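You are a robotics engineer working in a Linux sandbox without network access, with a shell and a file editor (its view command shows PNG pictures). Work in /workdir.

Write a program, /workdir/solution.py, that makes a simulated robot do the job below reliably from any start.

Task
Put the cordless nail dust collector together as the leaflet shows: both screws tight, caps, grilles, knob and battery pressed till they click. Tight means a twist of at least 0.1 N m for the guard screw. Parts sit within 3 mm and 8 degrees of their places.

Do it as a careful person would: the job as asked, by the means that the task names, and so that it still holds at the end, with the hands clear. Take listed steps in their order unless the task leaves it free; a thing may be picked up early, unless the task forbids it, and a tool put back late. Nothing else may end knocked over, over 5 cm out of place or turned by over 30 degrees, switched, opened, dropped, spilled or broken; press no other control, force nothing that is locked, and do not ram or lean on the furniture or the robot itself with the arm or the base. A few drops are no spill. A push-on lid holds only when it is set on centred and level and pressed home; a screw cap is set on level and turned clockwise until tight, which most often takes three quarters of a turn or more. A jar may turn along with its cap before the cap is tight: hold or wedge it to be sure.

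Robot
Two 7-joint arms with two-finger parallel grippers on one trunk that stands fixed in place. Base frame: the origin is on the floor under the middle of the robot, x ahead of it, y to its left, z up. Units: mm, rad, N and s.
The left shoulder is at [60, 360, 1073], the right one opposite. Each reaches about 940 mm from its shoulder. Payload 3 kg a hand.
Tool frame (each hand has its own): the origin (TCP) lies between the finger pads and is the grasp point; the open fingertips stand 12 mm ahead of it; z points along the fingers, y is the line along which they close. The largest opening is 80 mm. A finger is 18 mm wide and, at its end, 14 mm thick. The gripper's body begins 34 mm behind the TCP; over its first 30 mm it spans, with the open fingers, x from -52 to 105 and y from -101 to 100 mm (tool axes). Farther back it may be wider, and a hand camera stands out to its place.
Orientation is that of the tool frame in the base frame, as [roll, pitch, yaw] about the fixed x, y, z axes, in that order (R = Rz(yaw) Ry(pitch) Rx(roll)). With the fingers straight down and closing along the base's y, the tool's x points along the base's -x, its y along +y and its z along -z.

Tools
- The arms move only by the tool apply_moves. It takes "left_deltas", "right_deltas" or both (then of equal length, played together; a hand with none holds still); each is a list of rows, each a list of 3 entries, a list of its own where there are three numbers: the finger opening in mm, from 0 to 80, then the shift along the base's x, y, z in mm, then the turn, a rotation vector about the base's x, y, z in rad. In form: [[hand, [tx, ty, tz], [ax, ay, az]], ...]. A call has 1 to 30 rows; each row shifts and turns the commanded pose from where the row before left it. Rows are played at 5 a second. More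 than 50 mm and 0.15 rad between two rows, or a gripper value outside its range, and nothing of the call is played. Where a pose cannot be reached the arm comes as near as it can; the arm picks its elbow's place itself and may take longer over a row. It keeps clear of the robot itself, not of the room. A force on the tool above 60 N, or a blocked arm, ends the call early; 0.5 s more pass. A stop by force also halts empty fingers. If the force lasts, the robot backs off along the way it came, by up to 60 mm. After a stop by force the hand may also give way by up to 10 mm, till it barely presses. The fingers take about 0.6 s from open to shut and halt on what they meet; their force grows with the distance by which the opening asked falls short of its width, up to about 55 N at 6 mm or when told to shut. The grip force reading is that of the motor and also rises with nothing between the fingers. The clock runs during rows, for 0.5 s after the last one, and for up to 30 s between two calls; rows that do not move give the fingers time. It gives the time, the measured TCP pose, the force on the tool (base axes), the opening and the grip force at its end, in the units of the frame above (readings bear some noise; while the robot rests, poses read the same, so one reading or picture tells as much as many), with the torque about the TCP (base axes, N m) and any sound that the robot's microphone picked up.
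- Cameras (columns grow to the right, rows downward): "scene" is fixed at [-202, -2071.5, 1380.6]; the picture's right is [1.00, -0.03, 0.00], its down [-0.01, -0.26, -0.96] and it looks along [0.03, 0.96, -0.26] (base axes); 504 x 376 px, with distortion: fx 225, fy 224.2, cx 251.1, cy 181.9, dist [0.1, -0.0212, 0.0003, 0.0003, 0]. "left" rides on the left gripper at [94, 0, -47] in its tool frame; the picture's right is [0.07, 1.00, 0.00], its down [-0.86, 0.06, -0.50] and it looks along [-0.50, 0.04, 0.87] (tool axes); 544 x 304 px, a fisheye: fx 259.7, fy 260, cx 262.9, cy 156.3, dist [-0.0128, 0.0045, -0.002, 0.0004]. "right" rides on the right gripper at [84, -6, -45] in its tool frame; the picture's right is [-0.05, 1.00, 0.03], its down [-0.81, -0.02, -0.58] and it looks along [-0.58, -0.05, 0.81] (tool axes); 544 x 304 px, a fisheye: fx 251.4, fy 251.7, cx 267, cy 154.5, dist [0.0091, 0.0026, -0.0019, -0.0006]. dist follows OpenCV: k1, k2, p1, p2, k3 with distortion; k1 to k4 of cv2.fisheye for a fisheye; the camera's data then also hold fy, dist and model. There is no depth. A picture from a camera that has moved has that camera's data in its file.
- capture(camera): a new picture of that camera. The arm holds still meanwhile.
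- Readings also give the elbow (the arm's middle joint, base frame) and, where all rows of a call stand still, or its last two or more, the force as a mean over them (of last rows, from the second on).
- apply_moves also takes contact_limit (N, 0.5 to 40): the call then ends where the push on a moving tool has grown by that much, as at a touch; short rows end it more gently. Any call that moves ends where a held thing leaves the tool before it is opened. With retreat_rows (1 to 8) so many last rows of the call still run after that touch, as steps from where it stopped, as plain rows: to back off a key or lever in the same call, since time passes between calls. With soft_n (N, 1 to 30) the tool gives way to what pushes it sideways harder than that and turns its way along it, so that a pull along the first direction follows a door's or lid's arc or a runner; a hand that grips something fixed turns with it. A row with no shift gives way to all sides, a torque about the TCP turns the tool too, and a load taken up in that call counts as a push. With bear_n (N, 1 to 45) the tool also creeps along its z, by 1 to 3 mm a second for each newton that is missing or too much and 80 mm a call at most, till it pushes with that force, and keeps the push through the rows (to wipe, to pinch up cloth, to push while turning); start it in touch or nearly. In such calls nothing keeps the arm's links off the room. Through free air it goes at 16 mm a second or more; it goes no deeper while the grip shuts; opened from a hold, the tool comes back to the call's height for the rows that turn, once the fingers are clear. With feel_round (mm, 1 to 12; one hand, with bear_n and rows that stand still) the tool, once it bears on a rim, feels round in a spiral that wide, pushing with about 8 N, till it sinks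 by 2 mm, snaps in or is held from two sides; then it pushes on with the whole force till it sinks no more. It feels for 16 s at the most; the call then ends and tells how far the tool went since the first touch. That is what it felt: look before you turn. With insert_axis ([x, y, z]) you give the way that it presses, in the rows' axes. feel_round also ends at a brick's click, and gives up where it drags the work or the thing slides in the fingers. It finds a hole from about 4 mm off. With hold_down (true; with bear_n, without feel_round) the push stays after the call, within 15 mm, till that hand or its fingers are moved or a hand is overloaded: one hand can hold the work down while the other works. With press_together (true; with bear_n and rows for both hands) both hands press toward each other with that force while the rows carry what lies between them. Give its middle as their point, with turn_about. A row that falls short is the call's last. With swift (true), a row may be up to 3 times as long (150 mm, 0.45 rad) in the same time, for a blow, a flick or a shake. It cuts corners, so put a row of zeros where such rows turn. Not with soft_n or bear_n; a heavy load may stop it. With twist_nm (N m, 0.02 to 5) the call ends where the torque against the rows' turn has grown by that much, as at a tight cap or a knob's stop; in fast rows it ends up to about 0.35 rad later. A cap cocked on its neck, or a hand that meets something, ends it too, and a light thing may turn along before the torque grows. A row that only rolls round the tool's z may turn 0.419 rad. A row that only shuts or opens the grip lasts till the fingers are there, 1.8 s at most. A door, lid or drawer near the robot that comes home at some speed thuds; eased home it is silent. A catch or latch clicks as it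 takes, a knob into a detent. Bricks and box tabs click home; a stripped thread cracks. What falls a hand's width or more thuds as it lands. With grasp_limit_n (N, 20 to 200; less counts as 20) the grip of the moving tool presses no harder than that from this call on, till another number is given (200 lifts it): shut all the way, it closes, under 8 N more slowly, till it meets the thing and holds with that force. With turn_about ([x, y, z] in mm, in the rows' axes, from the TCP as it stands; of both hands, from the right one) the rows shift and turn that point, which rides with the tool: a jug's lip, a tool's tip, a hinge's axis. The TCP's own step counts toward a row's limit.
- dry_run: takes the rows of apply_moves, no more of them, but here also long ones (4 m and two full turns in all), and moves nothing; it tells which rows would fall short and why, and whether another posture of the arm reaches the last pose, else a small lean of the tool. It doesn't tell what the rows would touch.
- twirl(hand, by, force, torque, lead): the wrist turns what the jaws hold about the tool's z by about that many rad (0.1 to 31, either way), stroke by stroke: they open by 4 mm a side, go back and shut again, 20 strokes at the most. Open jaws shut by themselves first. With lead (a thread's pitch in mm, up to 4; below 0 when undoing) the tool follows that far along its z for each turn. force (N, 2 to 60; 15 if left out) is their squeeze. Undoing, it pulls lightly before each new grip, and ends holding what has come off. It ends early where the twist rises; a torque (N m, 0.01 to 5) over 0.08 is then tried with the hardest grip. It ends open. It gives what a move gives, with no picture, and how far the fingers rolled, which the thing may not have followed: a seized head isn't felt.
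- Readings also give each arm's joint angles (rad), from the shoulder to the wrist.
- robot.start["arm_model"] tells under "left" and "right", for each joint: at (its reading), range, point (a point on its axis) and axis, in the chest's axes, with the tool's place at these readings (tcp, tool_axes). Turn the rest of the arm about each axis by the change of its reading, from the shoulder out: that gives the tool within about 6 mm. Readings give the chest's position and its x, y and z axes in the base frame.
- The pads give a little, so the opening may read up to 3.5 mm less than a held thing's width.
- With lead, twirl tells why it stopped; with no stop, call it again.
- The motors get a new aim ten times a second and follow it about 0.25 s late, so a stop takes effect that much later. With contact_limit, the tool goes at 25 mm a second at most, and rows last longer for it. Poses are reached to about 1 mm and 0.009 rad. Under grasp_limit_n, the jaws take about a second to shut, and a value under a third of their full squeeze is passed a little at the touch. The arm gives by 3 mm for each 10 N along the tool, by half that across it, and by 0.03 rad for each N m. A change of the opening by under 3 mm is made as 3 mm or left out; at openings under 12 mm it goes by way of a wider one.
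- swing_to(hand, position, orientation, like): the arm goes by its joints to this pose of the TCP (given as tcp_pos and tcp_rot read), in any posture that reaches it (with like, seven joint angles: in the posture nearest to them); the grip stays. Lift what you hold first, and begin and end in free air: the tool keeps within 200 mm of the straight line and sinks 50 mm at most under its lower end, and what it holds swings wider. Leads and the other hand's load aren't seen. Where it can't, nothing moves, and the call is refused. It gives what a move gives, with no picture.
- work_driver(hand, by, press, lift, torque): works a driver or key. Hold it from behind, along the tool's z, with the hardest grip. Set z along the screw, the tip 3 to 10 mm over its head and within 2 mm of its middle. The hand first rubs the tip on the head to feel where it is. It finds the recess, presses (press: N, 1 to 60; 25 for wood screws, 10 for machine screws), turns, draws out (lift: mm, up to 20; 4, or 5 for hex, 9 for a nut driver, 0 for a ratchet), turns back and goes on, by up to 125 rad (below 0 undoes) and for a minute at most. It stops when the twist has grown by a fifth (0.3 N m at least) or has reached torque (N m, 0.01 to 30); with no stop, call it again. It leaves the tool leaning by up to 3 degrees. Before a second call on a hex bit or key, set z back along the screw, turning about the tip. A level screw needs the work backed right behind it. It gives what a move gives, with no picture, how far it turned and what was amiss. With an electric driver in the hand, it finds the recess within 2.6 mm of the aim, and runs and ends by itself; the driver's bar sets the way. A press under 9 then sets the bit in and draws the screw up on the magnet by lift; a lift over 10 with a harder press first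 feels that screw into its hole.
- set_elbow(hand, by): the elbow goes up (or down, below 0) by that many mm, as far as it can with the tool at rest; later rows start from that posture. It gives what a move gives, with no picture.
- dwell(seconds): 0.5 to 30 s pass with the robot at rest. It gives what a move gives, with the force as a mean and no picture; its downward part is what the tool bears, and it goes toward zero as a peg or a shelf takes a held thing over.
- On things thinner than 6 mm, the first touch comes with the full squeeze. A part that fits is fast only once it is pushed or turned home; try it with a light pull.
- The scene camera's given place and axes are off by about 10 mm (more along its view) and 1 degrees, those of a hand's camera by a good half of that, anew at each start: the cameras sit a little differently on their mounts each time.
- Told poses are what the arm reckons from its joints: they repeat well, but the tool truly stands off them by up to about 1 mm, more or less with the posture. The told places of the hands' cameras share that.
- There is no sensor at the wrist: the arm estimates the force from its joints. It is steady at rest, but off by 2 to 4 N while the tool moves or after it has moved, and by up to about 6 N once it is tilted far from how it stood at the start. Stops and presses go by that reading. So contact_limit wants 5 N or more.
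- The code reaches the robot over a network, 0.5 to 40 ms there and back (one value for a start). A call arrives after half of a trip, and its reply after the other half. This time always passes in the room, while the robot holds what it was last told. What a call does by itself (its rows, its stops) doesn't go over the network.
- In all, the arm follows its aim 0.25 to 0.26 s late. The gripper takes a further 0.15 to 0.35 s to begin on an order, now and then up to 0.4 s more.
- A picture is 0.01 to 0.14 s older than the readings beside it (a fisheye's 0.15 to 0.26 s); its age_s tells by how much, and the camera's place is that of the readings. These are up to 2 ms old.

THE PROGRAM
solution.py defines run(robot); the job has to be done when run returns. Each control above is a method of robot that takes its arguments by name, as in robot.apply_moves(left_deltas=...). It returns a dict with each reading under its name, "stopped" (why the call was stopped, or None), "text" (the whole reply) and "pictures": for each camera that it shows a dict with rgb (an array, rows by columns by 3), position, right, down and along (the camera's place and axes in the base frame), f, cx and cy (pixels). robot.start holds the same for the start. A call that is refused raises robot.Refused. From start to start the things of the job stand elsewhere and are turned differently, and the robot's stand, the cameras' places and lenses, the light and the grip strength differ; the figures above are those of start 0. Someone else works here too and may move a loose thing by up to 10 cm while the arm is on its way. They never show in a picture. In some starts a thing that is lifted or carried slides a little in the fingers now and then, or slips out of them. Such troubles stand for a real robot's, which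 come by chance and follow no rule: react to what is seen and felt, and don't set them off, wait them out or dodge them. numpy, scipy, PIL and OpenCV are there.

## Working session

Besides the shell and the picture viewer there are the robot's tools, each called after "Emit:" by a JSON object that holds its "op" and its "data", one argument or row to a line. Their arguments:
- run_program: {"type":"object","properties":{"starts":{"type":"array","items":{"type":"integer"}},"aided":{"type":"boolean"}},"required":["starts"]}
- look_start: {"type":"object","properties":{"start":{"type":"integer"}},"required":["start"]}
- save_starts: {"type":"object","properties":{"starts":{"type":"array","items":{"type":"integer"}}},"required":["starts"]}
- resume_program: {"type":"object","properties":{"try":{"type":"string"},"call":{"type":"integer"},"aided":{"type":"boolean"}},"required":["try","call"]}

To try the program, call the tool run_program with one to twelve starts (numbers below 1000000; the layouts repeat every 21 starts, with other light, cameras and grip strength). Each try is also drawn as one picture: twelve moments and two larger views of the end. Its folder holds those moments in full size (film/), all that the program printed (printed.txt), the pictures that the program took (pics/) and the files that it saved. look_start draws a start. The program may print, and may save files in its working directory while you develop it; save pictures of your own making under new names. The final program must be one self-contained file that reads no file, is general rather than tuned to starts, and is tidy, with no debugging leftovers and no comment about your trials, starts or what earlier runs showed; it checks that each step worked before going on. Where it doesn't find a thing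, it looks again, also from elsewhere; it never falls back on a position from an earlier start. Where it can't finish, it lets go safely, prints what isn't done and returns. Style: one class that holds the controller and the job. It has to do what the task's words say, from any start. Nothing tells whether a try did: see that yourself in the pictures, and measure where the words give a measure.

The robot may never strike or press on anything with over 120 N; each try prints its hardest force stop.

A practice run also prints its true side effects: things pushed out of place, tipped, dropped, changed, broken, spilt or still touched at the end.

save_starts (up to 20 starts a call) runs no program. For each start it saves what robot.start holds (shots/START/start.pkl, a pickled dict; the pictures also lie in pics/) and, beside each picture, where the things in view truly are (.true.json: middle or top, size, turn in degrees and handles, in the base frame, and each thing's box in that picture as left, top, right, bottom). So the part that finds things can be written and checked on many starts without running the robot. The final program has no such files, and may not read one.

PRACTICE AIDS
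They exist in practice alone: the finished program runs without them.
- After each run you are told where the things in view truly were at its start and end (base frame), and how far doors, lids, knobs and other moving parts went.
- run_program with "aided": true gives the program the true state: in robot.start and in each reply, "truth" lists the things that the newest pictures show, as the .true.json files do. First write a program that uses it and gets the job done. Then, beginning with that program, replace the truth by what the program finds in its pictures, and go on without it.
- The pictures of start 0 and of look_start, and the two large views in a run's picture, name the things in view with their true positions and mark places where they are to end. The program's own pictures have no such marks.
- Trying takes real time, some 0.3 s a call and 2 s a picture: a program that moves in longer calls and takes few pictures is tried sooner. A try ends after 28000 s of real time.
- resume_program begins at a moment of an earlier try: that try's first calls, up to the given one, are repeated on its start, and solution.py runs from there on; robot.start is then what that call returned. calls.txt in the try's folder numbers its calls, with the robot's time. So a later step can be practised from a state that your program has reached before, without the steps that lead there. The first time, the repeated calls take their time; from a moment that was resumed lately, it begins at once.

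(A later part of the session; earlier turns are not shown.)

```bash
cd /workdir && cat src/a_geometry.py; cat dev/lg.sh dev/sm.sh; ls; ls dev; ls tries 2>/dev/null | tail -20
```

```text
"""Puts the cordless nail dust collector together.

Lengths are in mm, forces in N, and angles in degrees unless a name says otherwise.
A pose is a 4 x 4 matrix in the robot's base frame.
"""
import itertools
import re
from contextlib import suppress
from types import SimpleNamespace as Record

import cv2
import numpy as np
from scipy.optimize import least_squares
from scipy.spatial.distance import cdist
from scipy.spatial.transform import Rotation

X, Y, Z = np.eye(3)
BOTH = (1, -1)


# ---------------------------------------------------------------- poses

def shift(*xyz):
    pose = np.eye(4)
    pose[:3, 3] = xyz
    return pose


def twist(vector):
    """A pose from a shift and a rotation vector."""
    pose = shift(*vector[:3])
    pose[:3, :3] = cv2.Rodrigues(np.radians(np.asarray(vector[3:6], float)))[0]
    return pose


def turn(axis, angle):
    return twist(np.r_[0, 0, 0, axis * angle])


def rotation_of(pose):
    return Rotation.from_matrix(pose[:3, :3]).as_rotvec(degrees=True)


def untwist(pose):
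    return np.r_[pose[:3, 3], rotation_of(pose)]


def inverse(pose):
    return np.linalg.inv(pose)


def carry(pose, points):
    return np.asarray(points) @ pose[:3, :3].T + pose[:3, 3]


def length(vectors):
    return np.linalg.norm(vectors, axis=-1)


def unit(vectors):
    return vectors / (length(vectors)[..., None] + 1e-9)


def dot(a, b):
    return (a * b).sum(-1)


def angle_between(a, b):
    return np.degrees(np.arccos(np.clip(dot(unit(a), unit(b)), -1, 1)))


def lattice(*axes):
    return np.array(list(itertools.product(*axes)), float)


def spread(half, step):
    """Values from -half to half, zero among them."""
    return np.arange(-int(half / step), int(half / step) + 1) * step


# ---------------------------------------------------------------- shapes
# A shape is a list of convex pieces. Each piece holds samples of its edges:
# place, direction, the normals of the two faces that meet there, and the edge's rounding.

SLABS = unit(np.array([(np.cos(a), np.sin(a), 0) for a in np.arange(6) * np.pi / 6]
                      + [(0, 0, 1), (1, 0, 1), (-1, 0, 1), (0, 1, 1), (0, -1, 1)]))


def piece(edges, solid=True):
    edges = np.array(edges, float)
    place, first, second, rounding = edges[:, :3], edges[:, 6:9], edges[:, 9:12], edges[:, 12:]
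    hull = np.vstack([place + rounding * n for n in (first, second, unit(first + second))])
    reach = hull @ SLABS.T
    return Record(edges=edges, solid=solid, hull=np.unique(hull.round(2), axis=0),
                  low=reach.min(0) + .5, high=reach.max(0) - .5)


def along(low, high):
    count = int(np.clip(np.sqrt(high - low) * 1.7, 3, 28))
    return low + (high - low) * (np.arange(count) + .5) / count


def box(x, y, half_x, half_y, bottom, top, rounding=0.):
    """A block; without height it is the outline of an opening in a top face."""
    ends = np.array([[x - half_x, y - half_y, bottom], [x + half_x, y + half_y, top]]) + [[rounding], [-rounding]]
    axes, edges = np.eye(3), []
    for run, a, b in ((0, 1, 2), (1, 0, 2), (2, 0, 1)):
        for i, j in itertools.product((0, 1), (0, 1)):
            if top > bottom or (run < 2 and j):
                second = axes[b] * (2 * j - 1)
                first = axes[a] * (2 * i - 1) if top > bottom else second
                corner = axes[a] * ends[i, a] + axes[b] * ends[j, b]
                edges += [np.r_[corner + axes[run] * s, axes[run], first, second, rounding] for s in along(*ends[:, run])]
    return piece(edges, top > bottom)


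def rim(x, y, z, radius, facing, rounding=0., wall=True):
    count = 4 * int(2 + 1.2 * np.sqrt(radius))
    spokes = [turn(Z, 360 * i / count)[:3, 0] for i in range(count)]
    return [np.r_[(x, y, z - facing * rounding) + spoke * (radius - rounding), np.cross(Z, spoke),
                  spoke if wall else Z * facing, Z * facing, rounding] for spoke in spokes]


def cylinder(x, y, radius, bottom, top, rounding=0., widening=0.):
    flanks = [np.r_[x, y, z, Z * side, np.zeros(6), radius + widening * (z - bottom) / (top - bottom)]
              for side in BOTH for z in along(bottom + rounding, top - rounding)]
    return piece(rim(x, y, bottom, radius, -1, rounding) + rim(x, y, top, radius + widening, 1, rounding) + flanks)


def rod(radius, bottom, top):
    """A thin cylinder, of which only the flanks show."""
    flanks = [np.r_[0, 0, z, Z * side, np.zeros(6), radius] for side in BOTH for z in np.arange(bottom + 1, top, 1.8)]
    return altered(cylinder(0, 0, radius, bottom, top), edges=np.array(flanks))


def hole(x, y, z, radius, facing=1):
    return piece(rim(x, y, z, radius, facing, wall=False), solid=False)


def altered(record, **changes):
    return Record(**{**vars(record), **changes})


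def filling(*sizes):
    """A block that hides what is behind it and shows no edges of its own."""
    return altered(box(*sizes), edges=np.zeros((0, 13)))


def shape(*pieces, shiny=False):
    solids = [p for p in pieces if p.solid]
    hull = np.vstack([p.hull for p in solids])
    middle = (hull.min(0) + hull.max(0)) / 2
    pieces = solids + [p for p in pieces if not p.solid]
    return Record(shiny=shiny, edges=np.vstack([p.edges for p in pieces]), pieces=pieces, solids=solids, hull=hull,
                  owner=np.repeat(np.arange(len(pieces)), [len(p.edges) for p in pieces]),
                  middle=middle, radius=length(hull - middle).max(), sparse=hull[::len(hull) // 200 + 1],
                  balance=np.average([p.hull.mean(0) for p in solids], 0, [np.ptp(p.hull, axis=0).prod() for p in solids]),
                  low=np.array([p.low for p in solids]), high=np.array([p.high for p in solids]))


def joined(members):
    """One shape from several, each shifted to its place."""
    return shape(*[altered(p, edges=p.edges + np.r_[place, np.zeros(10)], hull=p.hull + place,
                           low=p.low + SLABS @ place, high=p.high + SLABS @ place)
                   for form, place in members for p in form.pieces])


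def hidden(form, pose, eye, points):
    """For each point and each solid piece of the shape: whether the piece hides the point from the eye."""
    back = inverse(pose)
    start = carry(back, eye) @ SLABS.T
    run = (carry(back, points) @ SLABS.T - start)[:, None] + 1e-9
    near, far = (form.low - start) / run, (form.high - start) / run
    enter, leave = np.minimum(near, far).max(-1), np.maximum(near, far).min(-1)
    return (enter < leave) & (enter < 1) & (leave > 0)


def inside(form, pose, points):
    reach = (carry(inverse(pose), points) @ SLABS.T)[:, None]
    return ((reach > form.low) & (reach < form.high)).all(-1).any(-1)


def fingers(opening):
    return shape(*[box(0, s * (opening / 2 + 7.3), 9.3, 8, -12, 12.7) for s in BOTH],
                 *[box(0, s * (opening / 2 + 14), 12, 15, -60, -6) for s in BOTH])


def pad(side):
    """The edges of an open finger's pad that its own camera sees."""
    return piece([np.r_[8.5, side * y, z, Y, X, X, 0] for y in np.arange(41.5, 49) for z in (-7.2, 9.8)]
                 + [np.r_[8.5, side * 49.5, z, Z, X, X, 0] for z in np.arange(-5.5, 9.5, 1.5)]
                 + [np.r_[-8.5, side * 40, z, Z, X, X, 0] for z in (-6, -4.5, -3, 5.5, 7, 8.5)])


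SHAPES = {
    'pads': shape(*map(pad, BOTH)),
    'housing': shape(altered(box(0, 0, 88, 125, -42, 0), solid=False), filling(0, 0, 88, 125, -42, -30),
                     filling(-60, 0, 28, 125, -42, 0), filling(65, 0, 23, 125, -42, 0),
                     *[filling(0, 101.5 * s, 88, 23.5, -42, 0) for s in BOTH],
                     box(5, 0, 37, 78, 0, 0), box(69, -40, 10.55, 30.55, 0, 0),
                     *[cylinder(5, 41 * s, 3, -30, -6) for s in BOTH],
                     *[hole(5, 94 * s, 0, 3.25) for s in BOTH], *[hole(-66, 55 * s, 0, 4.5) for s in BOTH],
                     *[cylinder(5 + 30 * s, -94 * s, 3, 0, 7) for s in BOTH], cylinder(69, 70, 3, 0, 11)),
    'board': shape(box(-5, 0, 165, 440, -54, -42), box(-45, -205, 12, 40, -42, -26), box(-110, 310, 14, 75, -42, -31),
                   *[hole(-45, -205 + 22 * s, -26, 3.5) for s in BOTH],
                   *[hole(-110, 310 + 55 * s, -31, 4.7) for s in BOTH]),
    'blocks': shape(box(-45, -205, 12, 40, -42, -26), box(-110, 310, 14, 75, -42, -31)),
    'leaflet': shape(box(160, 0, 160, 210, -6, 0)),
    'fan': shape(cylinder(0, 0, 33, 0, 8), cylinder(0, 0, 9, 8, 18), hole(0, 0, 18, 3.3)),
    'cap': shape(cylinder(0, 0, 8.35, 0, 10, .7), hole(0, 0, 0, 3.2, -1)),
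    'guard': shape(box(0, 0, 43, 106, 0, 4), box(0, 0, 18, 4, 4, 24, 1),
                   *[box(0, 41 * s, 38.5, 28.5, 4, 10) for s in BOTH],
                   *[hole(x * s, -94 * s, 4, 3.4) for s in BOTH for x in (0, 30)]),
    'screw': shape(cylinder(0, 0, 1.7, 0, 2.5), cylinder(0, 0, 2.7, 2.5, 11), cylinder(0, 0, 5.2, 11, 15, .3),
                   hole(0, 0, 15, 3), shiny=True),
    'filter': shape(box(0, 0, 35, 25, 0, 20)),
    'grille': shape(box(0, 0, 38, 28, 0, 11), *[box(x, 0, 2.75, 21.5, 11, 11) for x in spread(28, 9.2)]),
    'battery': shape(box(0, 0, 10, 30, 0, 46)),
    'knob': shape(cylinder(0, 0, 13, 0, 16, 1.3), hole(0, 0, 0, 3.2, -1)),
    'rest': shape(box(0, 0, 17, 85, 9, 33, 7.8), *[cylinder(0, 55 * s, 4, 0, 9) for s in BOTH]),
    'driver': shape(rod(1.2, 0, 2), rod(2.4, 2, 13.5), rod(2.7, 13.5, 98),
                    cylinder(0, 0, 13.4, 98, 126, 6), cylinder(0, 0, 12.8, 120, 146, 0, 2.9),
                    cylinder(0, 0, 15.6, 142, 186, 2.1, 1.2), cylinder(0, 0, 17, 170, 204, 16)),
}
#!/bin/bash
# lg.sh run from to [all]
awk -v a=$2 -v b=$3 -v all=$4 '{n=$1; sub("#","",n); n+=0; if(n>=a && n<=b && (all=="all" || /^#/ || /heard|left the|reach|stopped|TOUCH/)) print}' /workdir/runs/$1/log.txt | cut -c1-${W:-170}
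#!/bin/bash
# sm.sh runprefix : summary of setbacks
for d in /workdir/runs/$1*; do echo "== $(basename $d) picks $(grep -c '^#.* pick ' $d/log.txt) feel $(grep -c 'felt round' $d/log.txt) swing $(grep -c swing_to $d/log.txt)"; awk '/=====/{t=$0; sub(/.*===== /,"",t)} /SETBACK|Error|thud|pop|crack|blocked|above 60|out of reach/{s=$0; sub(/F \[[^]]*\] M[-0-9.]* /,"",s); print "[" t "] " substr(s,1,150)}' $d/log.txt; done
dev
pics
runs
shots
solution.py
src
start0
v
base.py
build.py
cmp.py
collect1.py
ed.py
geo.py
lg.sh
lst.py
lst2.py
lst3.py
m_collect.py
m_drag.py
m_drv.py
m_once.py
m_only.py
m_three.py
meas.py
mont.py
off.py
off_old.py
par.sh
pk.py
screws.pk
sm.sh
stock1.pk
stock13.pk
stock15.pk
stock16.pk
stock2.pk
stock20.pk
stock3.pk
stock4.pk
stock5.pk
stock6.pk
stock7.pk
stock99.pk
t1.py
t10.py
t11.py
t12.py
t13.py
t14.py
t15.py
t16.py
t17.py
t18.py
t19.py
t2.py
t20.py
t21.py
t22.py
t23.py
t24.py
t25.py
t26.py
t27.py
t28.py
t29.py
t3.py
t30.py
t31.py
t32.py
t33.py
t34.py
t35.py
t4.py
t5.py
t6.py
t7.py
t8.py
t9.py
wrap.py
```

```bash
cd /workdir; dev/sm.sh 045
```

```text
== 045_start11 picks 7 feel 2 swing 0
[fit screw 2] #314 SETBACK the fingers met something
[fit screw 2] #344 SETBACK the fingers met something
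[fit screw 2] #374 SETBACK the fingers met something
== 045_start14 picks 7 feel 0 swing 1
[fit screw 2] #304 SETBACK the fingers met something
[fit screw 2] #334 SETBACK the fingers met something
[fit screw 2] #366 SETBACK the fingers met something
== 045_start15 picks 20 feel 2 swing 2
[tighten the screws]   518 r n28 t951/1696 [600.5  36.9 937.4] w32.4/39 right hand out of reach, approached as far as the arm can: row 6 (row 6: joint 5, 6 at its end (1 i
[tighten the screws] #519 SETBACK it found no way there; nothing moved
[tighten the screws]   520 r n24 t953/1699 [599.7  35.7 942.1] w32.4/39 right hand out of reach, approached as far as the arm can: row 2 (row 2: joint 5, 6 at its end (1 i
[tighten the screws]   525 r n15 t962/1714 [597.8 -50.7 904.3] w80.0/0 right hand out of reach, approached as far as the arm can: row 4 (row 4: joint 5, 6 at its end (1 is
[tighten the screws]   526 r n2 t963/1714 [597.  -51.4 912.7] w80.0/0 right hand out of reach, approached as far as the arm can: row 1 (row 1: joint 5, 6 at its end (1 is 
[tighten the screws]   543 l n18 t998/1743 [660.3  22.6 894.6] w79.3/0 left hand out of reach, approached as far as the arm can: row 14 (row 14: joint 1 at its end (1 is a
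[tighten the screws]   544 l n2 t999/1744 [661.   25.4 918.5] w79.3/0 left hand out of reach, approached as far as the arm can: row 1 (row 1: joint 1 at its end (1 is at t
== 045_start17 picks 17 feel 2 swing 2
== 045_start19 picks 21 feel 4 swing 7
[draw the board nearer] #54 SETBACK it slipped out of the fingers
[tighten the screws] #634 SETBACK a screw does not come tight
[fit rest 1]   951 l n26 t1794/2993 [755.6 281.1 855. ] w80.0/0 left hand out of reach, approached as far as the arm can: row 23 (row 23: joint 1, 7 at its end (1 
== 045_start3 picks 20 feel 1 swing 2
[tighten the screws]   395 l n10 t806/1361 [ 600.4 -172.9  898.4] w80.0/0 left hand out of reach, approached as far as the arm can: row 4 (row 4: joint 1, 2 at its end (1 
[tighten the screws]   425 l n10 t849/1431 [ 599.2 -174.9  898.1] w80.0/0 left hand out of reach, approached as far as the arm can: row 5 (row 5: joint 1, 2 at its end (1 
[fit grille 2] #584 SETBACK it slipped out of the fingers
[fit grille 2]   600 l n18 t1116/1848 [566.9 -44.2 914.2] w80.0/0 left hand out of reach, approached as far as the arm can: row 5 (row 5: joint 1 at its end (1 is at
[fit grille 2]   601 l n2 t1117/1848 [568.7 -42.6 947.6] w80.0/0 left hand out of reach, approached as far as the arm can: row 1 (row 1: joint 1 at its end (1 is at 
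== 045_start42 picks 9 feel 1 swing 0
[fit screw 1] #200 SETBACK the fingers met something
[fit screw 1] #239 SETBACK the fingers met something
[fit screw 1] #278 SETBACK the fingers met something
== 045_start5 picks 8 feel 2 swing 1
[fit screw 2] #327 SETBACK the fingers met something
[fit screw 2] #357 SETBACK the fingers met something
[fit screw 2] #389 SETBACK the fingers met something
```

```bash
cd /workdir && grep -n "=====" runs/045_start5/log.txt | tail -4; W=190 dev/lg.sh 045_start5 262 332 all
```

```text
209:#162 ===== fit guard 1
238:#185 ===== fit screw 1
319:#257 ===== fit screw 2
463:#389 ===== halt
#262 inspect 0.73 screw@[ 729. -231.  744.] err[-0.6 -0.7 -0.8] t74/74
#262 plan screw 14.64 right 28 [  48. -312.  -40.] <[ 732. -231.  753.] [0. 0.] 113> <[ 729. -405.  753.] [-0. -0.] 5>
  263 r n18 t570/1046 [ 731.8 -230.6  784.6] F [-0. -0. -1.] M0.05 w23.8/0 
#264 pick screw right <[ 732. -231.  753.] [0. 0.] 113> 0.98 69 [0. 0. 0.] screw@[ 729. -231.  744.] err[-0.6 -0.7 -0.8] t74/74
  265 r n7 t572/1049 [ 732.3 -230.5  752.8] F [1. 1. 0.] M0.07 w23.6/0 conta=8 
  266 r n2 t573/1051 [ 732.3 -230.5  752.8] F [ 1.  1. -0.] M0.07 w14.6/35 grasp=200 
  267 r n3 t574/1053 [ 731.9 -231.   776. ] F [ 1.  0. -2.] M0.01 w14.6/34 
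  268 r n22 t580/1059 [ 729.2 -404.9  780.5] F [ 1.  0. -1.] M0.25 w14.6/34 
  269 r n5 t581/1061 [ 729.3 -404.9  756.5] F [-1. -1. -0.] M0.22 w14.6/34 conta=8 
  270 r n4 t582/1063 [ 729.5 -404.8  752.7] F [ 1. -1.  2.] M0.13 w14.6/34 conta=6 
  271 r n2 t584/1067 [ 729.5 -405.   752.5] F [ 1. -0.  3.] M0.13 w22.6/0 
  272 r n2 t585/1068 [ 728.7 -404.7  775.8] F [ 1. -0. -3.] M0.16 w22.7/0 
  273 r n8 t587/1070 [ 755.3 -355.1  813.3] F [ 0.  0. -1.] M0.13 w80.0/0 
  275 r n6 t589/1072 [ 774.9 -411.6  818.2] F [ 1.  1. -2.] M0.10 w80.0/0 
#276 inspect 0.73 screw@[ 730. -404.  744.] err[ 0.5 -1.1 -0.8] t74/74
#276 plan screw 2.32 right 2 direct <[ 725. -414.  753.] [-0.  0.] 60> <[ 670. -189.  803.] [71. 19.] -75>
  277 r n10 t594/1078 [ 724.7 -413.9  784.2] F [2. 1. 0.] M0.07 w19.0/0 
#278 pick screw right <[ 725. -414.  753.] [-0.  0.] 60> 0.96 57 [-0.4  0.8  0. ] screw@[ 730. -404.  744.] err[ 0.5 -1.1 -0.8] t74/74
  279 r n7 t596/1080 [ 725.1 -414.2  752.8] F [-0. -0. -1.] M0.06 w19.0/0 conta=8 
  280 r n2 t597/1081 [ 725.  -414.2  752.6] F [-0. -0. -1.] M0.08 w9.8/34 grasp=200 
  281 r n3 t598/1082 [ 724.9 -414.1  776.2] F [ 1. -0. -2.] M0.10 w9.8/34 
  282 r n27 t604/1090 [ 670.  -188.5  837.3] F [ 1. -1. -1.] M0.24 w9.8/34 
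#283 held 0.98 32 [-1.2  0.   0. ] [ 0. -0.  0.] screw@[ 669. -184.  823.] err[-0.2 -0.2 -1.2] t0/2
#283 housing 5 0.78 [ 0.8  0.7 -0.1 -0.  -0.1  0.1] housing@[656. -90. 767.] err[ 0.4 -0.2 -0.3] t0/0
  284 r n3 t606/1094 [ 671.6 -187.3  814.1] F [ 2. -2.  0.] M0.27 w9.8/34 
#285 held 0.94 64 [0. 0. 0.] [ 0. -0.  0.] screw@[ 670. -183.  800.] err[ 0.4  0.  -1.4] t0/2
#285 housing 5 0.77 [-0.1 -0.  -0.2 -0.1 -0.1 -0. ] housing@[656. -90. 767.] err[ 0.3 -0.2 -0.4] t0/0
  286 r n2 t608/1097 [ 671.9 -187.5  810.6] F [ 2. -2.  1.] M0.32 w9.8/34 
  287 r n5 t609/1099 [ 671.3 -187.9  803. ] F [ 0. -1.  1.] M0.31 w9.8/34 conta=7 
#287 lowered [ 0.  -0.2 -1.1] of 4.00
  288 r n2 t610/1101 [ 671.3 -187.9  803. ] F [ 1. -1.  1.] M0.31 w17.8/0 
  289 r n2 t611/1102 [ 671.3 -187.5  826.7] F [ 2. -0. -2.] M0.21 w17.8/0 
#290 housing 5 0.77 [-0.1 -0.1 -0.8 -0.  -0.1  0. ] housing@[656. -90. 766.] err[ 0.3 -0.3 -1. ] t0/0
#290 seated 1.34 43 [ 0.5 -0.5  0.   0.   0.  -0. ] screw@[ 670. -183.  789.] err[ 0.1 -0.4  0. ] t0/0
#290 proud 6
  291 r n30 t618/1107 [ 670.3 -185.4  822.9] F [ 0. -0. -1.] M0.15 w20.8/0 
  292 r n16 t622/1110 [ 670.1 -184.   821.8] F [-0. -0. -1.] M0.10 w20.8/0 
  293 r n6 t624/1111 [ 670.4 -183.7  805.2] F [-0.  1.  0.] M0.24 w20.8/0 conta=6 
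  294 r n2 t626/1115 [ 670.3 -183.4  805.3] F [-0.  1.  0.] M0.24 w9.4/21 grasp=20 
  295 r n12 t629/1124 [ 669.7 -183.2  804.6] F [-0.  4. -1.] M0.18 w9.4/21 
  296 r n2 t630/1126 [ 670.1 -183.6  804.8] F [ 1. -0. -2.] M0.13 w17.3/0 
  297 r n14 t633/1129 [ 669.9 -183.3  811.9] F [ 0. -0. -1.] M0.00 w17.3/0 
  298 r n2 t634/1130 [ 669.8 -183.8  805.1] F [ 0. -0.  0.] M0.19 w17.3/0 conta=8 
  299 r n2 t636/1133 [ 669.8 -183.8  805. ] F [ 0. -0.  0.] M0.19 w9.7/19 grasp=20 
  300 r n12 t639/1142 [ 669.7 -183.7  804.3] F [ 0.  1. -0.] M0.23 w9.7/19 
  301 r n2 t640/1144 [ 669.7 -183.8  804.4] F [ 1.  0. -0.] M0.21 w16.7/0 
  302 r n14 t643/1146 [ 669.4 -183.9  811.3] F [ 1.  1. -1.] M0.10 w16.7/0 
  303 r n2 t644/1147 [ 670.3 -183.6  804.5] F [ 1.  1. -0.] M0.07 w16.7/0 conta=8 
  304 r n2 t646/1150 [ 669.8 -183.7  804.4] F [ 1.  1. -1.] M0.11 w9.4/21 grasp=20 
  305 r n12 t649/1158 [ 669.9 -183.6  803.7] F [-0.  0. -1.] M0.10 w9.4/21 
  306 r n2 t650/1160 [ 669.9 -183.6  803.8] F [ 1.  0. -1.] M0.13 w17.3/0 
  307 r n14 t653/1162 [ 669.8 -183.9  810.7] F [ 0.  1. -0.] M0.12 w17.3/0 
  308 r n2 t654/1163 [ 670.1 -183.4  804.5] F [-1. -0.  2.] M0.27 w17.4/0 conta=8 
  309 r n2 t656/1167 [ 669.9 -183.6  803. ] F [1. 1. 0.] M0.08 w9.2/20 grasp=20 
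  310 r n12 t658/1178 [ 669.6 -183.6  802.3] F [-0.  2. -2.] M0.08 w9.2/19 
  311 r n2 t660/1180 [ 669.6 -183.6  802.3] F [ 0.  2. -1.] M0.07 w17.2/0 
  312 r n14 t663/1183 [ 670.  -183.8  809.9] F [ 1.  1. -1.] M0.13 w17.2/0 
  313 r n2 t664/1184 [ 670.  -183.9  802.9] F [ 1. -1. -0.] M0.16 w17.2/0 conta=8 
  314 r n2 t666/1187 [ 670.  -183.9  802.5] F [ 0. -0. -0.] M0.13 w9.2/20 grasp=20 
  315 r n12 t668/1195 [ 669.7 -183.6  801.6] F [1. 0. 0.] M0.21 w9.2/20 
  316 r n2 t670/1197 [ 669.8 -183.7  801.7] F [1. 0. 0.] M0.21 w17.2/0 
  317 r n14 t673/1199 [ 670.3 -182.9  808.5] F [ 0.  0. -1.] M0.09 w17.2/0 
  318 r n2 t674/1201 [ 670.5 -183.6  804.1] F [1. 0. 4.] M0.15 w17.2/0 conta=8 
  319 r n2 t676/1206 [ 670.8 -183.7  804.4] F [0. 0. 6.] M0.19 w0.0/11 grasp=20 
  320 r n2 t678/1210 [ 670.7 -183.7  804.4] F [ 1.  1. -0.] M0.11 w16.0/0 
  321 r n2 t679/1210 [ 669.4 -183.6  825.9] F [ 0. -0. -2.] M-0.02 w16.0/0 
  322 r n6 t681/1212 [ 669.8 -183.9  827.4] F [ 1.  0. -1.] M0.04 w0.0/20 
  323 r n5 t682/1213 [ 670.1 -182.9  805.2] F [0. 1. 0.] M0.20 w0.0/20 conta=8 
  324 r n8 t684/1217 [ 669.8 -183.1  804.4] F [-0.  1.  0.] M0.16 w0.0/20 conta=6 TOUCH5
#324 proud 2.13
  325 r n7 t686/1219 [ 669.9 -183.6  818.2] F [ 0.  1. -0.] M0.11 w20.0/0 
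  326 r n6 t688/1221 [ 670.1 -183.8  804.5] F [0. 0. 1.] M0.09 w19.9/0 conta=6 TOUCH6
  327 r n2 t689/1223 [ 669.8 -183.6  823.9] F [ 1.  2. -2.] M-0.03 w20.0/0 
#327 SETBACK the fingers met something
  328 r n30 t696/1228 [ 594.3 -456.2  937.2] F [ 0.  0. -2.] M0.15 w79.8/0 
  329 r n3 t697/1229 [ 594.5 -456.2  937.2] F [ 0.  0. -2.] M0.17 w79.8/0 
  331 r n10 t700/1231 [ 571.2 -207.5  916.5] F [ 1. -1. -2.] M0.03 w79.8/0 
```

```bash
cd /workdir && grep -n "=====" runs/045_start42/log.txt | tail -3; W=170 dev/lg.sh 045_start42 178 202 all;  W=170 dev/lg.sh 045_start42 203 280 | grep -v "find \|housing\|board"
```

```text
197:#154 ===== fit guard 1
241:#192 ===== fit screw 1
335:#278 ===== halt
  178 r n2 t390/701 [715.5 -11.5 754.4] F [ 0. -1. -0.] M-0.22 w7.6/37 grasp=200 
  179 r n3 t391/702 [715.  -11.2 778.5] F [ 0. -1. -3.] M-0.13 w7.6/36 
  180 r n22 t396/709 [ 734.7 -211.9  832.9] F [ 1. -0. -3.] M-0.14 w7.6/37 
#181 held 0.72 252 [-0.2 -0.1  0.1] [0.1 0.  0. ] guard@[ 735. -212.  822.] err[-0.1 -0.   0.5] t0/0
#181 housing 5 0.69 [ 0.6  0.9 -0.   0.   0.   0.1] housing@[ 730. -211.  758.] err[0.2 0.1 0.6] t0/0
  182 r n3 t398/712 [ 734.8 -211.2  809.7] F [-1. -1. -1.] M0.08 w7.6/37 
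#183 held 0.72 504 [-0. -0.  0.] [-0. -0. -0.] guard@[ 735. -211.  798.] err[ 0.  -0.2  0.3] t0/0
#183 housing 5 0.72 [-0.  -0.1 -0.1  0.   0.  -0. ] housing@[ 730. -211.  758.] err[ 0.2 -0.   0.5] t0/0
  184 r n2 t399/714 [ 734.6 -211.1  806.6] F [-1. -0. -1.] M-0.08 w7.6/37 
  185 r n6 t401/717 [ 734.9 -211.7  796.2] F [-2. -0.  3.] M-0.10 w7.6/37 conta=7 
#185 lowered [-0.1 -0.4 -0.2] of 7.00
  186 r n2 t403/720 [ 734.8 -211.7  796.2] F [-1. -0.  1.] M-0.09 w16.6/0 
  187 r n2 t404/721 [ 734.8 -211.4  819.7] F [ 0. -1. -2.] M-0.12 w16.6/0 
#188 housing 5 0.84 [-0.6 -0.1  0.3  0.   0.  -0.1] housing@[ 730. -211.  758.] err[-0.5 -0.1  0.9] t0/0
#188 seated 0.73 312 [-0.3 -0.4  0.1  0.   0.1 -0.1] guard@[ 735. -211.  785.] err[-0.5 -0.5  0.4] t0/0
  189 r n6 t406/724 [ 734.6 -211.7  830.8] F [ 0. -0. -5.] M-0.22 w0.0/26 
  190 r n4 t407/725 [ 734.5 -211.5  811.4] F [ 0. -2. -4.] M-0.06 w0.0/26 conta=8 
  191 r n8 t409/730 [ 735.  -211.4  809.1] F [-0. -2. -4.] M-0.06 w0.0/26 conta=6 TOUCH7
#191 pressed -0.02 []
  192 r n2 t410/732 [ 734.6 -211.7  839.4] F [-0.  0. -4.] M-0.17 w0.0/26 
#192 ===== fit screw 1
#192 plan screw 6.48 right 2 direct <[ 844. -327.  744.] [0. 0.] 176> <[ 739. -113.  794.] [-67. -32.] 116>
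#192 plan screw 6.36 right 2 direct <[ 766. -600.  744.] [0. 0.] 11> <[ 739. -113.  794.] [-67. -32.] 116>
  193 r n25 t417/738 [ 772.8 -315.3  815.9] F [-1.  0. -2.] M-0.08 w79.9/0 
  195 r n6 t419/740 [ 811.1 -269.2  815.8] F [-1. -2. -3.] M0.10 w79.9/0 
#196 inspect 0.76 screw@[ 833. -326.  735.] err[0.2 0.5 0.1] t74/74
#196 plan screw 6.52 right 2 direct <[ 845. -327.  744.] [0. 0.] 176> <[ 739. -113.  794.] [-67. -32.] 116>
  197 r n10 t424/745 [ 844.3 -327.2  775.2] F [ 2.  1. -2.] M-0.13 w19.4/0 
#198 pick screw right <[ 845. -327.  744.] [0. 0.] 176> 1.10 54 [-1.6 -0.4  0. ] screw@[ 833. -326.  735.] err[0.2 0.5 0.1] t74/74
  199 r n7 t426/748 [ 845.6 -327.6  752.4] F [-1. -0. -1.] M-0.17 w19.4/0 conta=8 TOUCH7
  200 r n3 t427/749 [ 844.9 -328.   777. ] F [-1. -0. -2.] M-0.20 w19.4/0 
#200 SETBACK the fingers met something
  201 r n30 t434/754 [ 608.3 -562.7  927.9] F [-0. -1. -2.] M-0.14 w79.6/0 
  202 r n1 t434/754 [ 608.3 -562.6  927.8] F [ 0. -1. -2.] M-0.14 w79.6/0 
#227 inspect 0.82 screw@[ 833. -326.  735.] err[-0.2  0.5  0.1] t74/74
#231 inspect 0.63 screw@[ 778. -599.  735.] err[ 1.6 -0.1  0.1] t74/74
#231 plan screw 7.52 right 2 direct <[ 844. -328.  744.] [0. 0.] 172> <[ 740. -113.  794.] [-67. -32.] 116>
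#231 plan screw 7.41 right 2 direct <[ 766. -601.  744.] [0. 0.] 11> <[ 740. -113.  794.] [-67. -32.] 116>
#235 inspect 0.70 screw@[ 833. -326.  735.] err[-0.2  0.5  0.1] t74/74
#235 plan screw 7.53 right 2 direct <[ 844. -328.  744.] [0. 0.] 173> <[ 740. -113.  794.] [-67. -32.] 116>
#237 pick screw right <[ 844. -328.  744.] [0. 0.] 173> 1.12 54 [-0.8 -0.4  0. ] screw@[ 833. -326.  735.] err[-0.2  0.5  0.1] t74/74
  238 r n7 t539/894 [ 846.3 -327.8  751.4] F [-2. -0. -4.] M-0.12 w18.7/0 conta=8 TOUCH7
#239 SETBACK the fingers met something
#266 inspect 0.76 screw@[ 833. -327.  735.] err[-0.2  0.1  0.1] t74/74
#270 inspect 0.63 screw@[ 777. -599.  735.] err[ 0.9 -0.1  0.1] t74/74
#270 plan screw 8.52 right 2 direct <[ 844. -328.  744.] [0. 0.] 172> <[ 740. -113.  794.] [-67. -32.] 116>
#270 plan screw 10.08 right 40 [ -65. -276.  -40.] <[ 774. -600.  744.] [-0. -0.] 15> <[ 635. -481.  744.] [-0. -0.] -4>
#274 inspect 0.76 screw@[ 833. -327.  735.] err[0.2 0.5 0.1] t74/74
#274 plan screw 8.59 right 2 direct <[ 845. -327.  744.] [0. 0.] 177> <[ 740. -113.  794.] [-67. -32.] 116>
#276 pick screw right <[ 845. -327.  744.] [0. 0.] 177> 1.03 54 [-0.8 -1.2  0. ] screw@[ 833. -327.  735.] err[0.2 0.5 0.1] t74/74
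  277 r n7 t653/1033 [ 845.8 -327.   749.5] F [-4. -1. -1.] M0.16 w18.7/0 conta=8 TOUCH7
#278 SETBACK the fingers met something
#278 ===== halt
```

```bash
cd /workdir && cat dev/t25.py dev/t28.py; python3 dev/t25.py 045_start42 194 196 198 276
```

```text
exec(open('/workdir/dev/off.py').read())
d=sys.argv[1]; ims=[]
for c in sys.argv[2:]:
    v,a=view(d,int(c)); im=(255*(v.image/255)**.75).astype(np.uint8)[::-1,::-1].copy(); cv2.putText(im,c,(2,14),0,.5,(255,255,0),1); ims.append(im)
show(tile(ims,min(3,len(ims))))
"""plan view of a saved state"""
exec(open('/workdir/dev/off.py').read())
ims=[]
for n in sys.argv[1:]:
    a=restore('runs/%s/ck%04d.pk'%(n.split(':')[0],int(n.split(':')[1])) if ':' in n else 'dev/stock%s.pk'%n)
    h=a.terrain()[0]-a.board[2,3]-TABLE; im=cv2.applyColorMap(np.clip(h*3.5,0,255).astype(np.uint8),cv2.COLORMAP_VIRIDIS)[:,:,::-1].copy()
    for s in a.shoulders: cv2.circle(im,tuple((s[:2]-MAP_CORNER).astype(int)[::-1].tolist()),790,(255,255,255),1)
    im=im[::-1,::-1].copy()
    for p in a.loose(): cv2.putText(im,p.kind.name[:3],tuple((MAP_SIZE-(middle_of(p)[:2]-MAP_CORNER)).astype(int)[::-1].tolist()),0,.6,(255,80,80),2)
    ims.append(cv2.resize(im[250:850,350:1550],None,fx=.6,fy=.6,interpolation=cv2.INTER_AREA))
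show(tile(ims,min(2,len(ims))))
```

View /workdir/v/a.png

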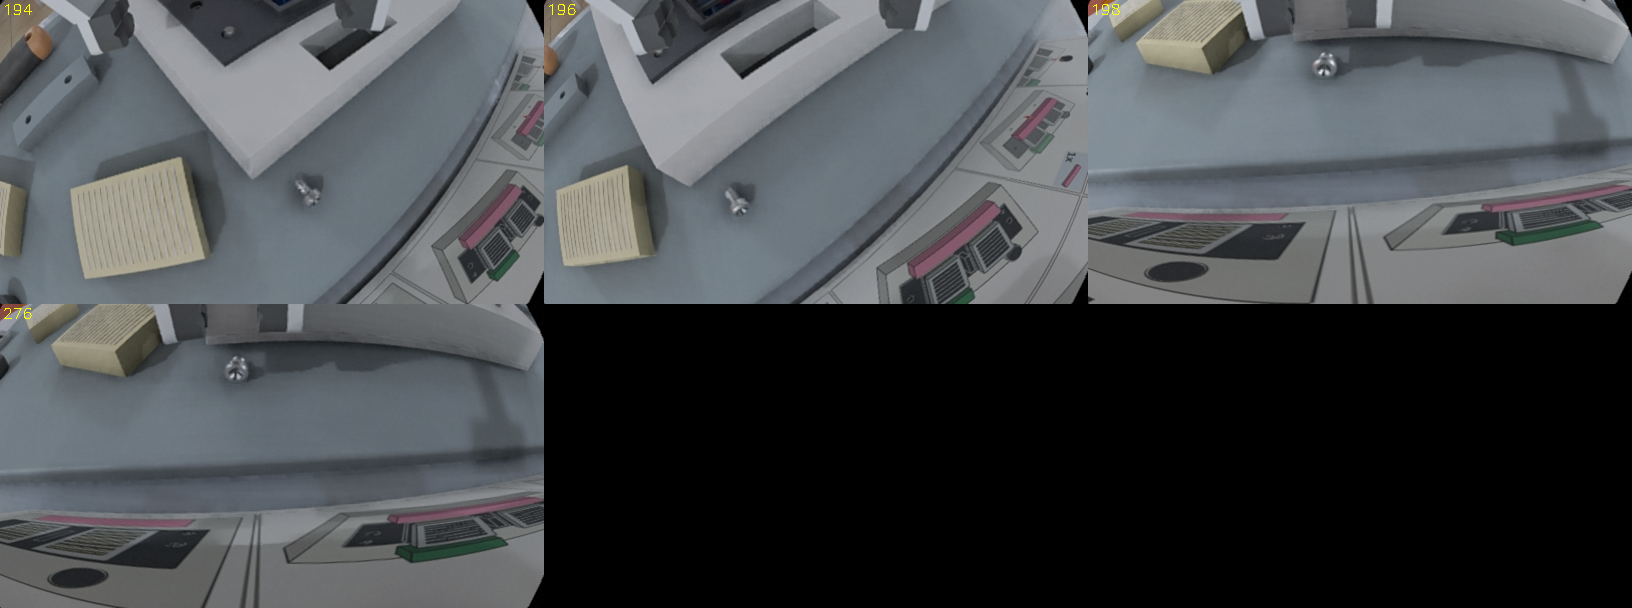

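```bash
cd /workdir && ls runs/045_start42 | head -30 | tr '\n' ' '; grep -E "^ *(199|238|277)\b" runs/045_start42/calls.txt | cut -c1-600; cat dev/wrap.py; cat dev/off.py
```

```text
calls.txt ck0000.pk ck0043.pk ck0063.pk ck0085.pk ck0120.pk ck0154.pk ck0192.pk ck0278.pk film film.png log.txt pics printed.txt solution.py v0003.pk v0005.pk v0007.pk v0009.pk v0011.pk v0013.pk v0015.pk v0021.pk v0023.pk v0025.pk v0027.pk v0029.pk v0031.pk v0037.pk v0039.pk 199 425.9 s apply_moves
238 539.4 s apply_moves
277 652.7 s apply_moves

# ======================= DEV WRAPPER
import pickle, time, os, traceback
np.set_printoptions(precision=1, suppress=True, linewidth=200)
cv2.setNumThreads(1)
KINDS = {k.name: k for k in (FAN, CAP, GUARD, SCREW, FILTER, GRILLE, BATTERY, KNOB, REST, DRIVER)}
NAMES={'fan':'fan wheel','cap':'hub cap','guard':'fan guard','screw':'guard screw','filter':'filter cartridge','grille':'filter grille','battery':'battery pack','knob':'speed knob','rest':'wrist rest','driver':'cross screwdriver','housing':'dust collector housing','board':'dust collector board','leaflet':'dust collector leaflet'}
STD=('time_s','left_tcp','right_tcp','left_ft','right_ft','left_mom','right_mom','left_wid','right_wid','left_grip','right_grip','left_joint','right_joint','left_elbow','right_elbow','chest','left joints allow','right joints allow','left_mean','right_mean')
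DEV = Record(log=None, calls=0, truth=[], t0=time.time(), sim=0, pic=None)
class Pk(pickle.Pickler):
    def persistent_id(s, o):
        if isinstance(o, Record) and KINDS.get(getattr(o, 'name', None)) is o: return o.name
class Up(pickle.Unpickler):
    def persistent_load(s, n): return KINDS[n]
def dump(o, f):
    with open(f, 'wb') as h: Pk(h).dump(o)
def undump(f): return Up(open(f, 'rb')).load()
def fmt(a):
    if isinstance(a, (float, np.floating)): return '%.2f' % a
    if isinstance(a, np.ndarray) and a.shape == (4, 4): return '<%s %s %.0f>' % (a[:3, 3].round(), lean_and_yaw(a)[0][:2].round(), lean_and_yaw(a)[1])
    if isinstance(a, Record): return getattr(a, 'name', None) or (a.kind.name if hasattr(a, 'kind') else '.')
    return str(a)
def versus(name, pose, truth=None):
    c = carry(pose, SHAPES[name].middle); T = [t for t in (truth or DEV.truth) if t['name'] == NAMES[name]]
    if not T: return '%s@%s t%.0f' % (name, c, angle_between(pose[:3, 2], Z))
    t = min(T, key=lambda t: length(c - t['centre']))
    return '%s@%s err%s t%.0f/%d' % (name, c.round(), c - t['centre'], angle_between(pose[:3, 2], Z), t['tilt'])
def note(*a, **k):
    if DEV.log: print('#%d' % DEV.calls, *map(fmt, a), *[versus(n, p) for n, p in k.items()], file=DEV.log, flush=True)
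class Proxy:
    def __init__(s, robot): s.r = robot; s.start = robot.start; s.Refused = robot.Refused
    def __getattr__(s, name):
        def call(**k):
            t = time.time(); o = getattr(s.r, name)(**k); DEV.calls += 1
            if name == 'capture':
                DEV.truth = o.get('truth') or []; DEV.pic = dict(o['pictures'][k['camera']])
            elif name != 'dry_run':
                h = k.get('hand') or ('left' if 'left_deltas' in k else 'right'); DEV.sim = o['time_s']
                txt = '|'.join(l for l in o['text'].split('\n') if not l.startswith(STD))
                txt = re.sub(r'stopped in row (\d+).*?the force on the tool changed[^|]*', r'TOUCH\1', txt); txt = re.sub(r'stops so far[^|]*', '', txt)
                print('  %d %s%s n%d t%.0f/%.0f' % (DEV.calls, h[0], '' if name == 'apply_moves' else ' ' + name, len(k.get(h + '_deltas', ())), o['time_s'], time.time() - DEV.t0), np.array(o[h + '_tcp_pos']), 'F', np.array(o[h + '_ft_force']).round(), 'M%.2f' % o[h + '_moment'][2],
                      'w%.1f/%.0f' % (o[h + '_width'], o[h + '_grip_force']), *['%s=%s' % (a[:5], b) for a, b in k.items() if np.isscalar(b) and a != 'hand'], txt[:260], file=DEV.log, flush=True)
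            return o
        return call
def pack(v): return dict(vars(altered(v, image=v.image.astype(np.uint8), grain=None, glint=None, screens=None, colour=None)), opening=v.opening)
def unpack(d):
    v = Record(**{**d, **layers(d['image'].astype(np.float32)), 'screens': [(fingers(d['opening']), d['tool'])]}); del v.colour
    return v
_look = Assembler.look
def look(self, hand):
    v = _look(self, hand); v.opening = float(self.read(hand, 'width')); v.truth = DEV.truth; v.call = DEV.calls; v.hand = hand.name
    dump((pack(v), state(self)), 'v%04d.pk' % DEV.calls); return v
Assembler.look = look
def state(self): return {k: v for k, v in vars(self).items() if k not in ('robot', 'map', 'views')}
def checkpoint(self, tag):
    dump(state(self), 'ck%04d.pk' % DEV.calls); note('=====', tag)
def restore(f, robot=None):
    a = Assembler.__new__(Assembler); vars(a).update(undump(f) if isinstance(f, str) else f); a.robot = robot; a.map = Record(key=None); a.views = []
    vars(a).setdefault('places', {}); [vars(p).setdefault(k, False) for p in a.parts for k in ('tight','missed')]
    return a
def run(robot):
    DEV.log = open('log.txt', 'w')
    if RESUME and robot.start.get('time_s', 9) > 1:
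        C = [(restore('/workdir/runs/%s/ck%04d.pk' % r, Proxy(robot)), r) for r in RESUME]
        a, r = min(C, key=lambda c: sum(length(np.subtract(c[0].reading[k], robot.start[k])) for k in ('left_tcp_pos', 'right_tcp_pos') if k in robot.start)); DEV.calls = r[1]; note('resumed', r)
    else: a = Assembler(Proxy(robot))
    try: MAIN(a)
    except Exception: print(traceback.format_exc()[-600:]); note(traceback.format_exc())
    print('sim %.0f real %.0f cpu %.0f calls %d rss %d' % (DEV.sim, time.time() - DEV.t0, time.process_time(), DEV.calls, __import__('resource').getrusage(0).ru_maxrss // 1024))
RESUME = None
def MAIN(a): a.work()
"""offline helpers"""
import glob,sys
exec(''.join(open(f).read() for f in sorted(glob.glob('/workdir/src/*.py')))+open('/workdir/dev/wrap.py').read())
np.set_printoptions(precision=2,suppress=True,linewidth=170)
def rundir(n,r='*'): return sorted(glob.glob('/workdir/runs/%s_start%s'%(r,n)))[-1]
def view(d,call):
    v,s=undump('%s/v%04d.pk'%(d if '/' in d else '/workdir/runs/'+d,call)); return unpack(v),restore(s)
def surveyed(n):
    d=os.path.dirname(sorted(glob.glob('/workdir/runs/*_start%d/close.pk'%n))[-1]); V,s=undump(d+'/survey.pk'); return d,[unpack(v) for v in V],restore(s)
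def truths(views):
    T=[]
    for v in views[::-1]:
        for t in v.truth:
            if not any(u['name']==t['name'] and length(np.subtract(u['centre'],t['centre']))<9 for u in T): T.append(t)
    return T
def show(im,f=os.environ.get('OUT','/workdir/v/a.png')): cv2.imwrite(f,np.clip(im,0,255).astype(np.uint8)[:,:,::-1])
def tile(ims,cols):
    ims=ims or [np.zeros((1,170,3),np.uint8)]
    h=max(i.shape[0] for i in ims); w=max(i.shape[1] for i in ims); M=np.zeros((h*((len(ims)+cols-1)//cols),w*cols,3),np.uint8)
    for k,i in enumerate(ims): M[k//cols*h:k//cols*h+i.shape[0],k%cols*w:k%cols*w+i.shape[1]]=i
    return M
def overlay(v,form,pose,size=260,half=None,text='',screens=(),dots=True):
    u=project(v,carry(pose,form.hull)); c=(u.min(0)+u.max(0))/2; half=half or min(272,(u.max(0)-u.min(0)).max()/2*1.25+4); k=size/2/half
    A=np.array([[-k,0,size/2+k*c[0]],[0,-k,size/2+k*c[1]]]); im=cv2.warpAffine((255*(v.image/255)**.75).astype(np.uint8),A,(size,size),flags=cv2.INTER_CUBIC)
    if dots:
      for m in match_edges([v],form,pose,2,screens):
        for a,o,w in zip(project(v,carry(pose,m.place)),m.offset,m.weight): cv2.circle(im,tuple(np.round((A@np.r_[a,1])*8).astype(int).tolist()),8,(0,255,0) if abs(o)<.8 and w>.1 else (255,0,0),-1,cv2.LINE_AA,3)
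    cv2.putText(im,text,(2,12),0,.42,(255,255,0),1); return im
def survey_of(d):
    """survey views (calibrated) and the state after the survey"""
    ck=sorted(glob.glob(d+'/ck*.pk'))[1]; a=restore(ck); V=[]
    for f in sorted(glob.glob(d+'/v*.pk'))[1:13]:
        v,s=undump(f); v=unpack(v); h=[h for h in a.hands if h.name==v.hand][0]; v.camera=shift(*h.offset)@v.camera@h.correction; V.append(v)
    return V,a
```

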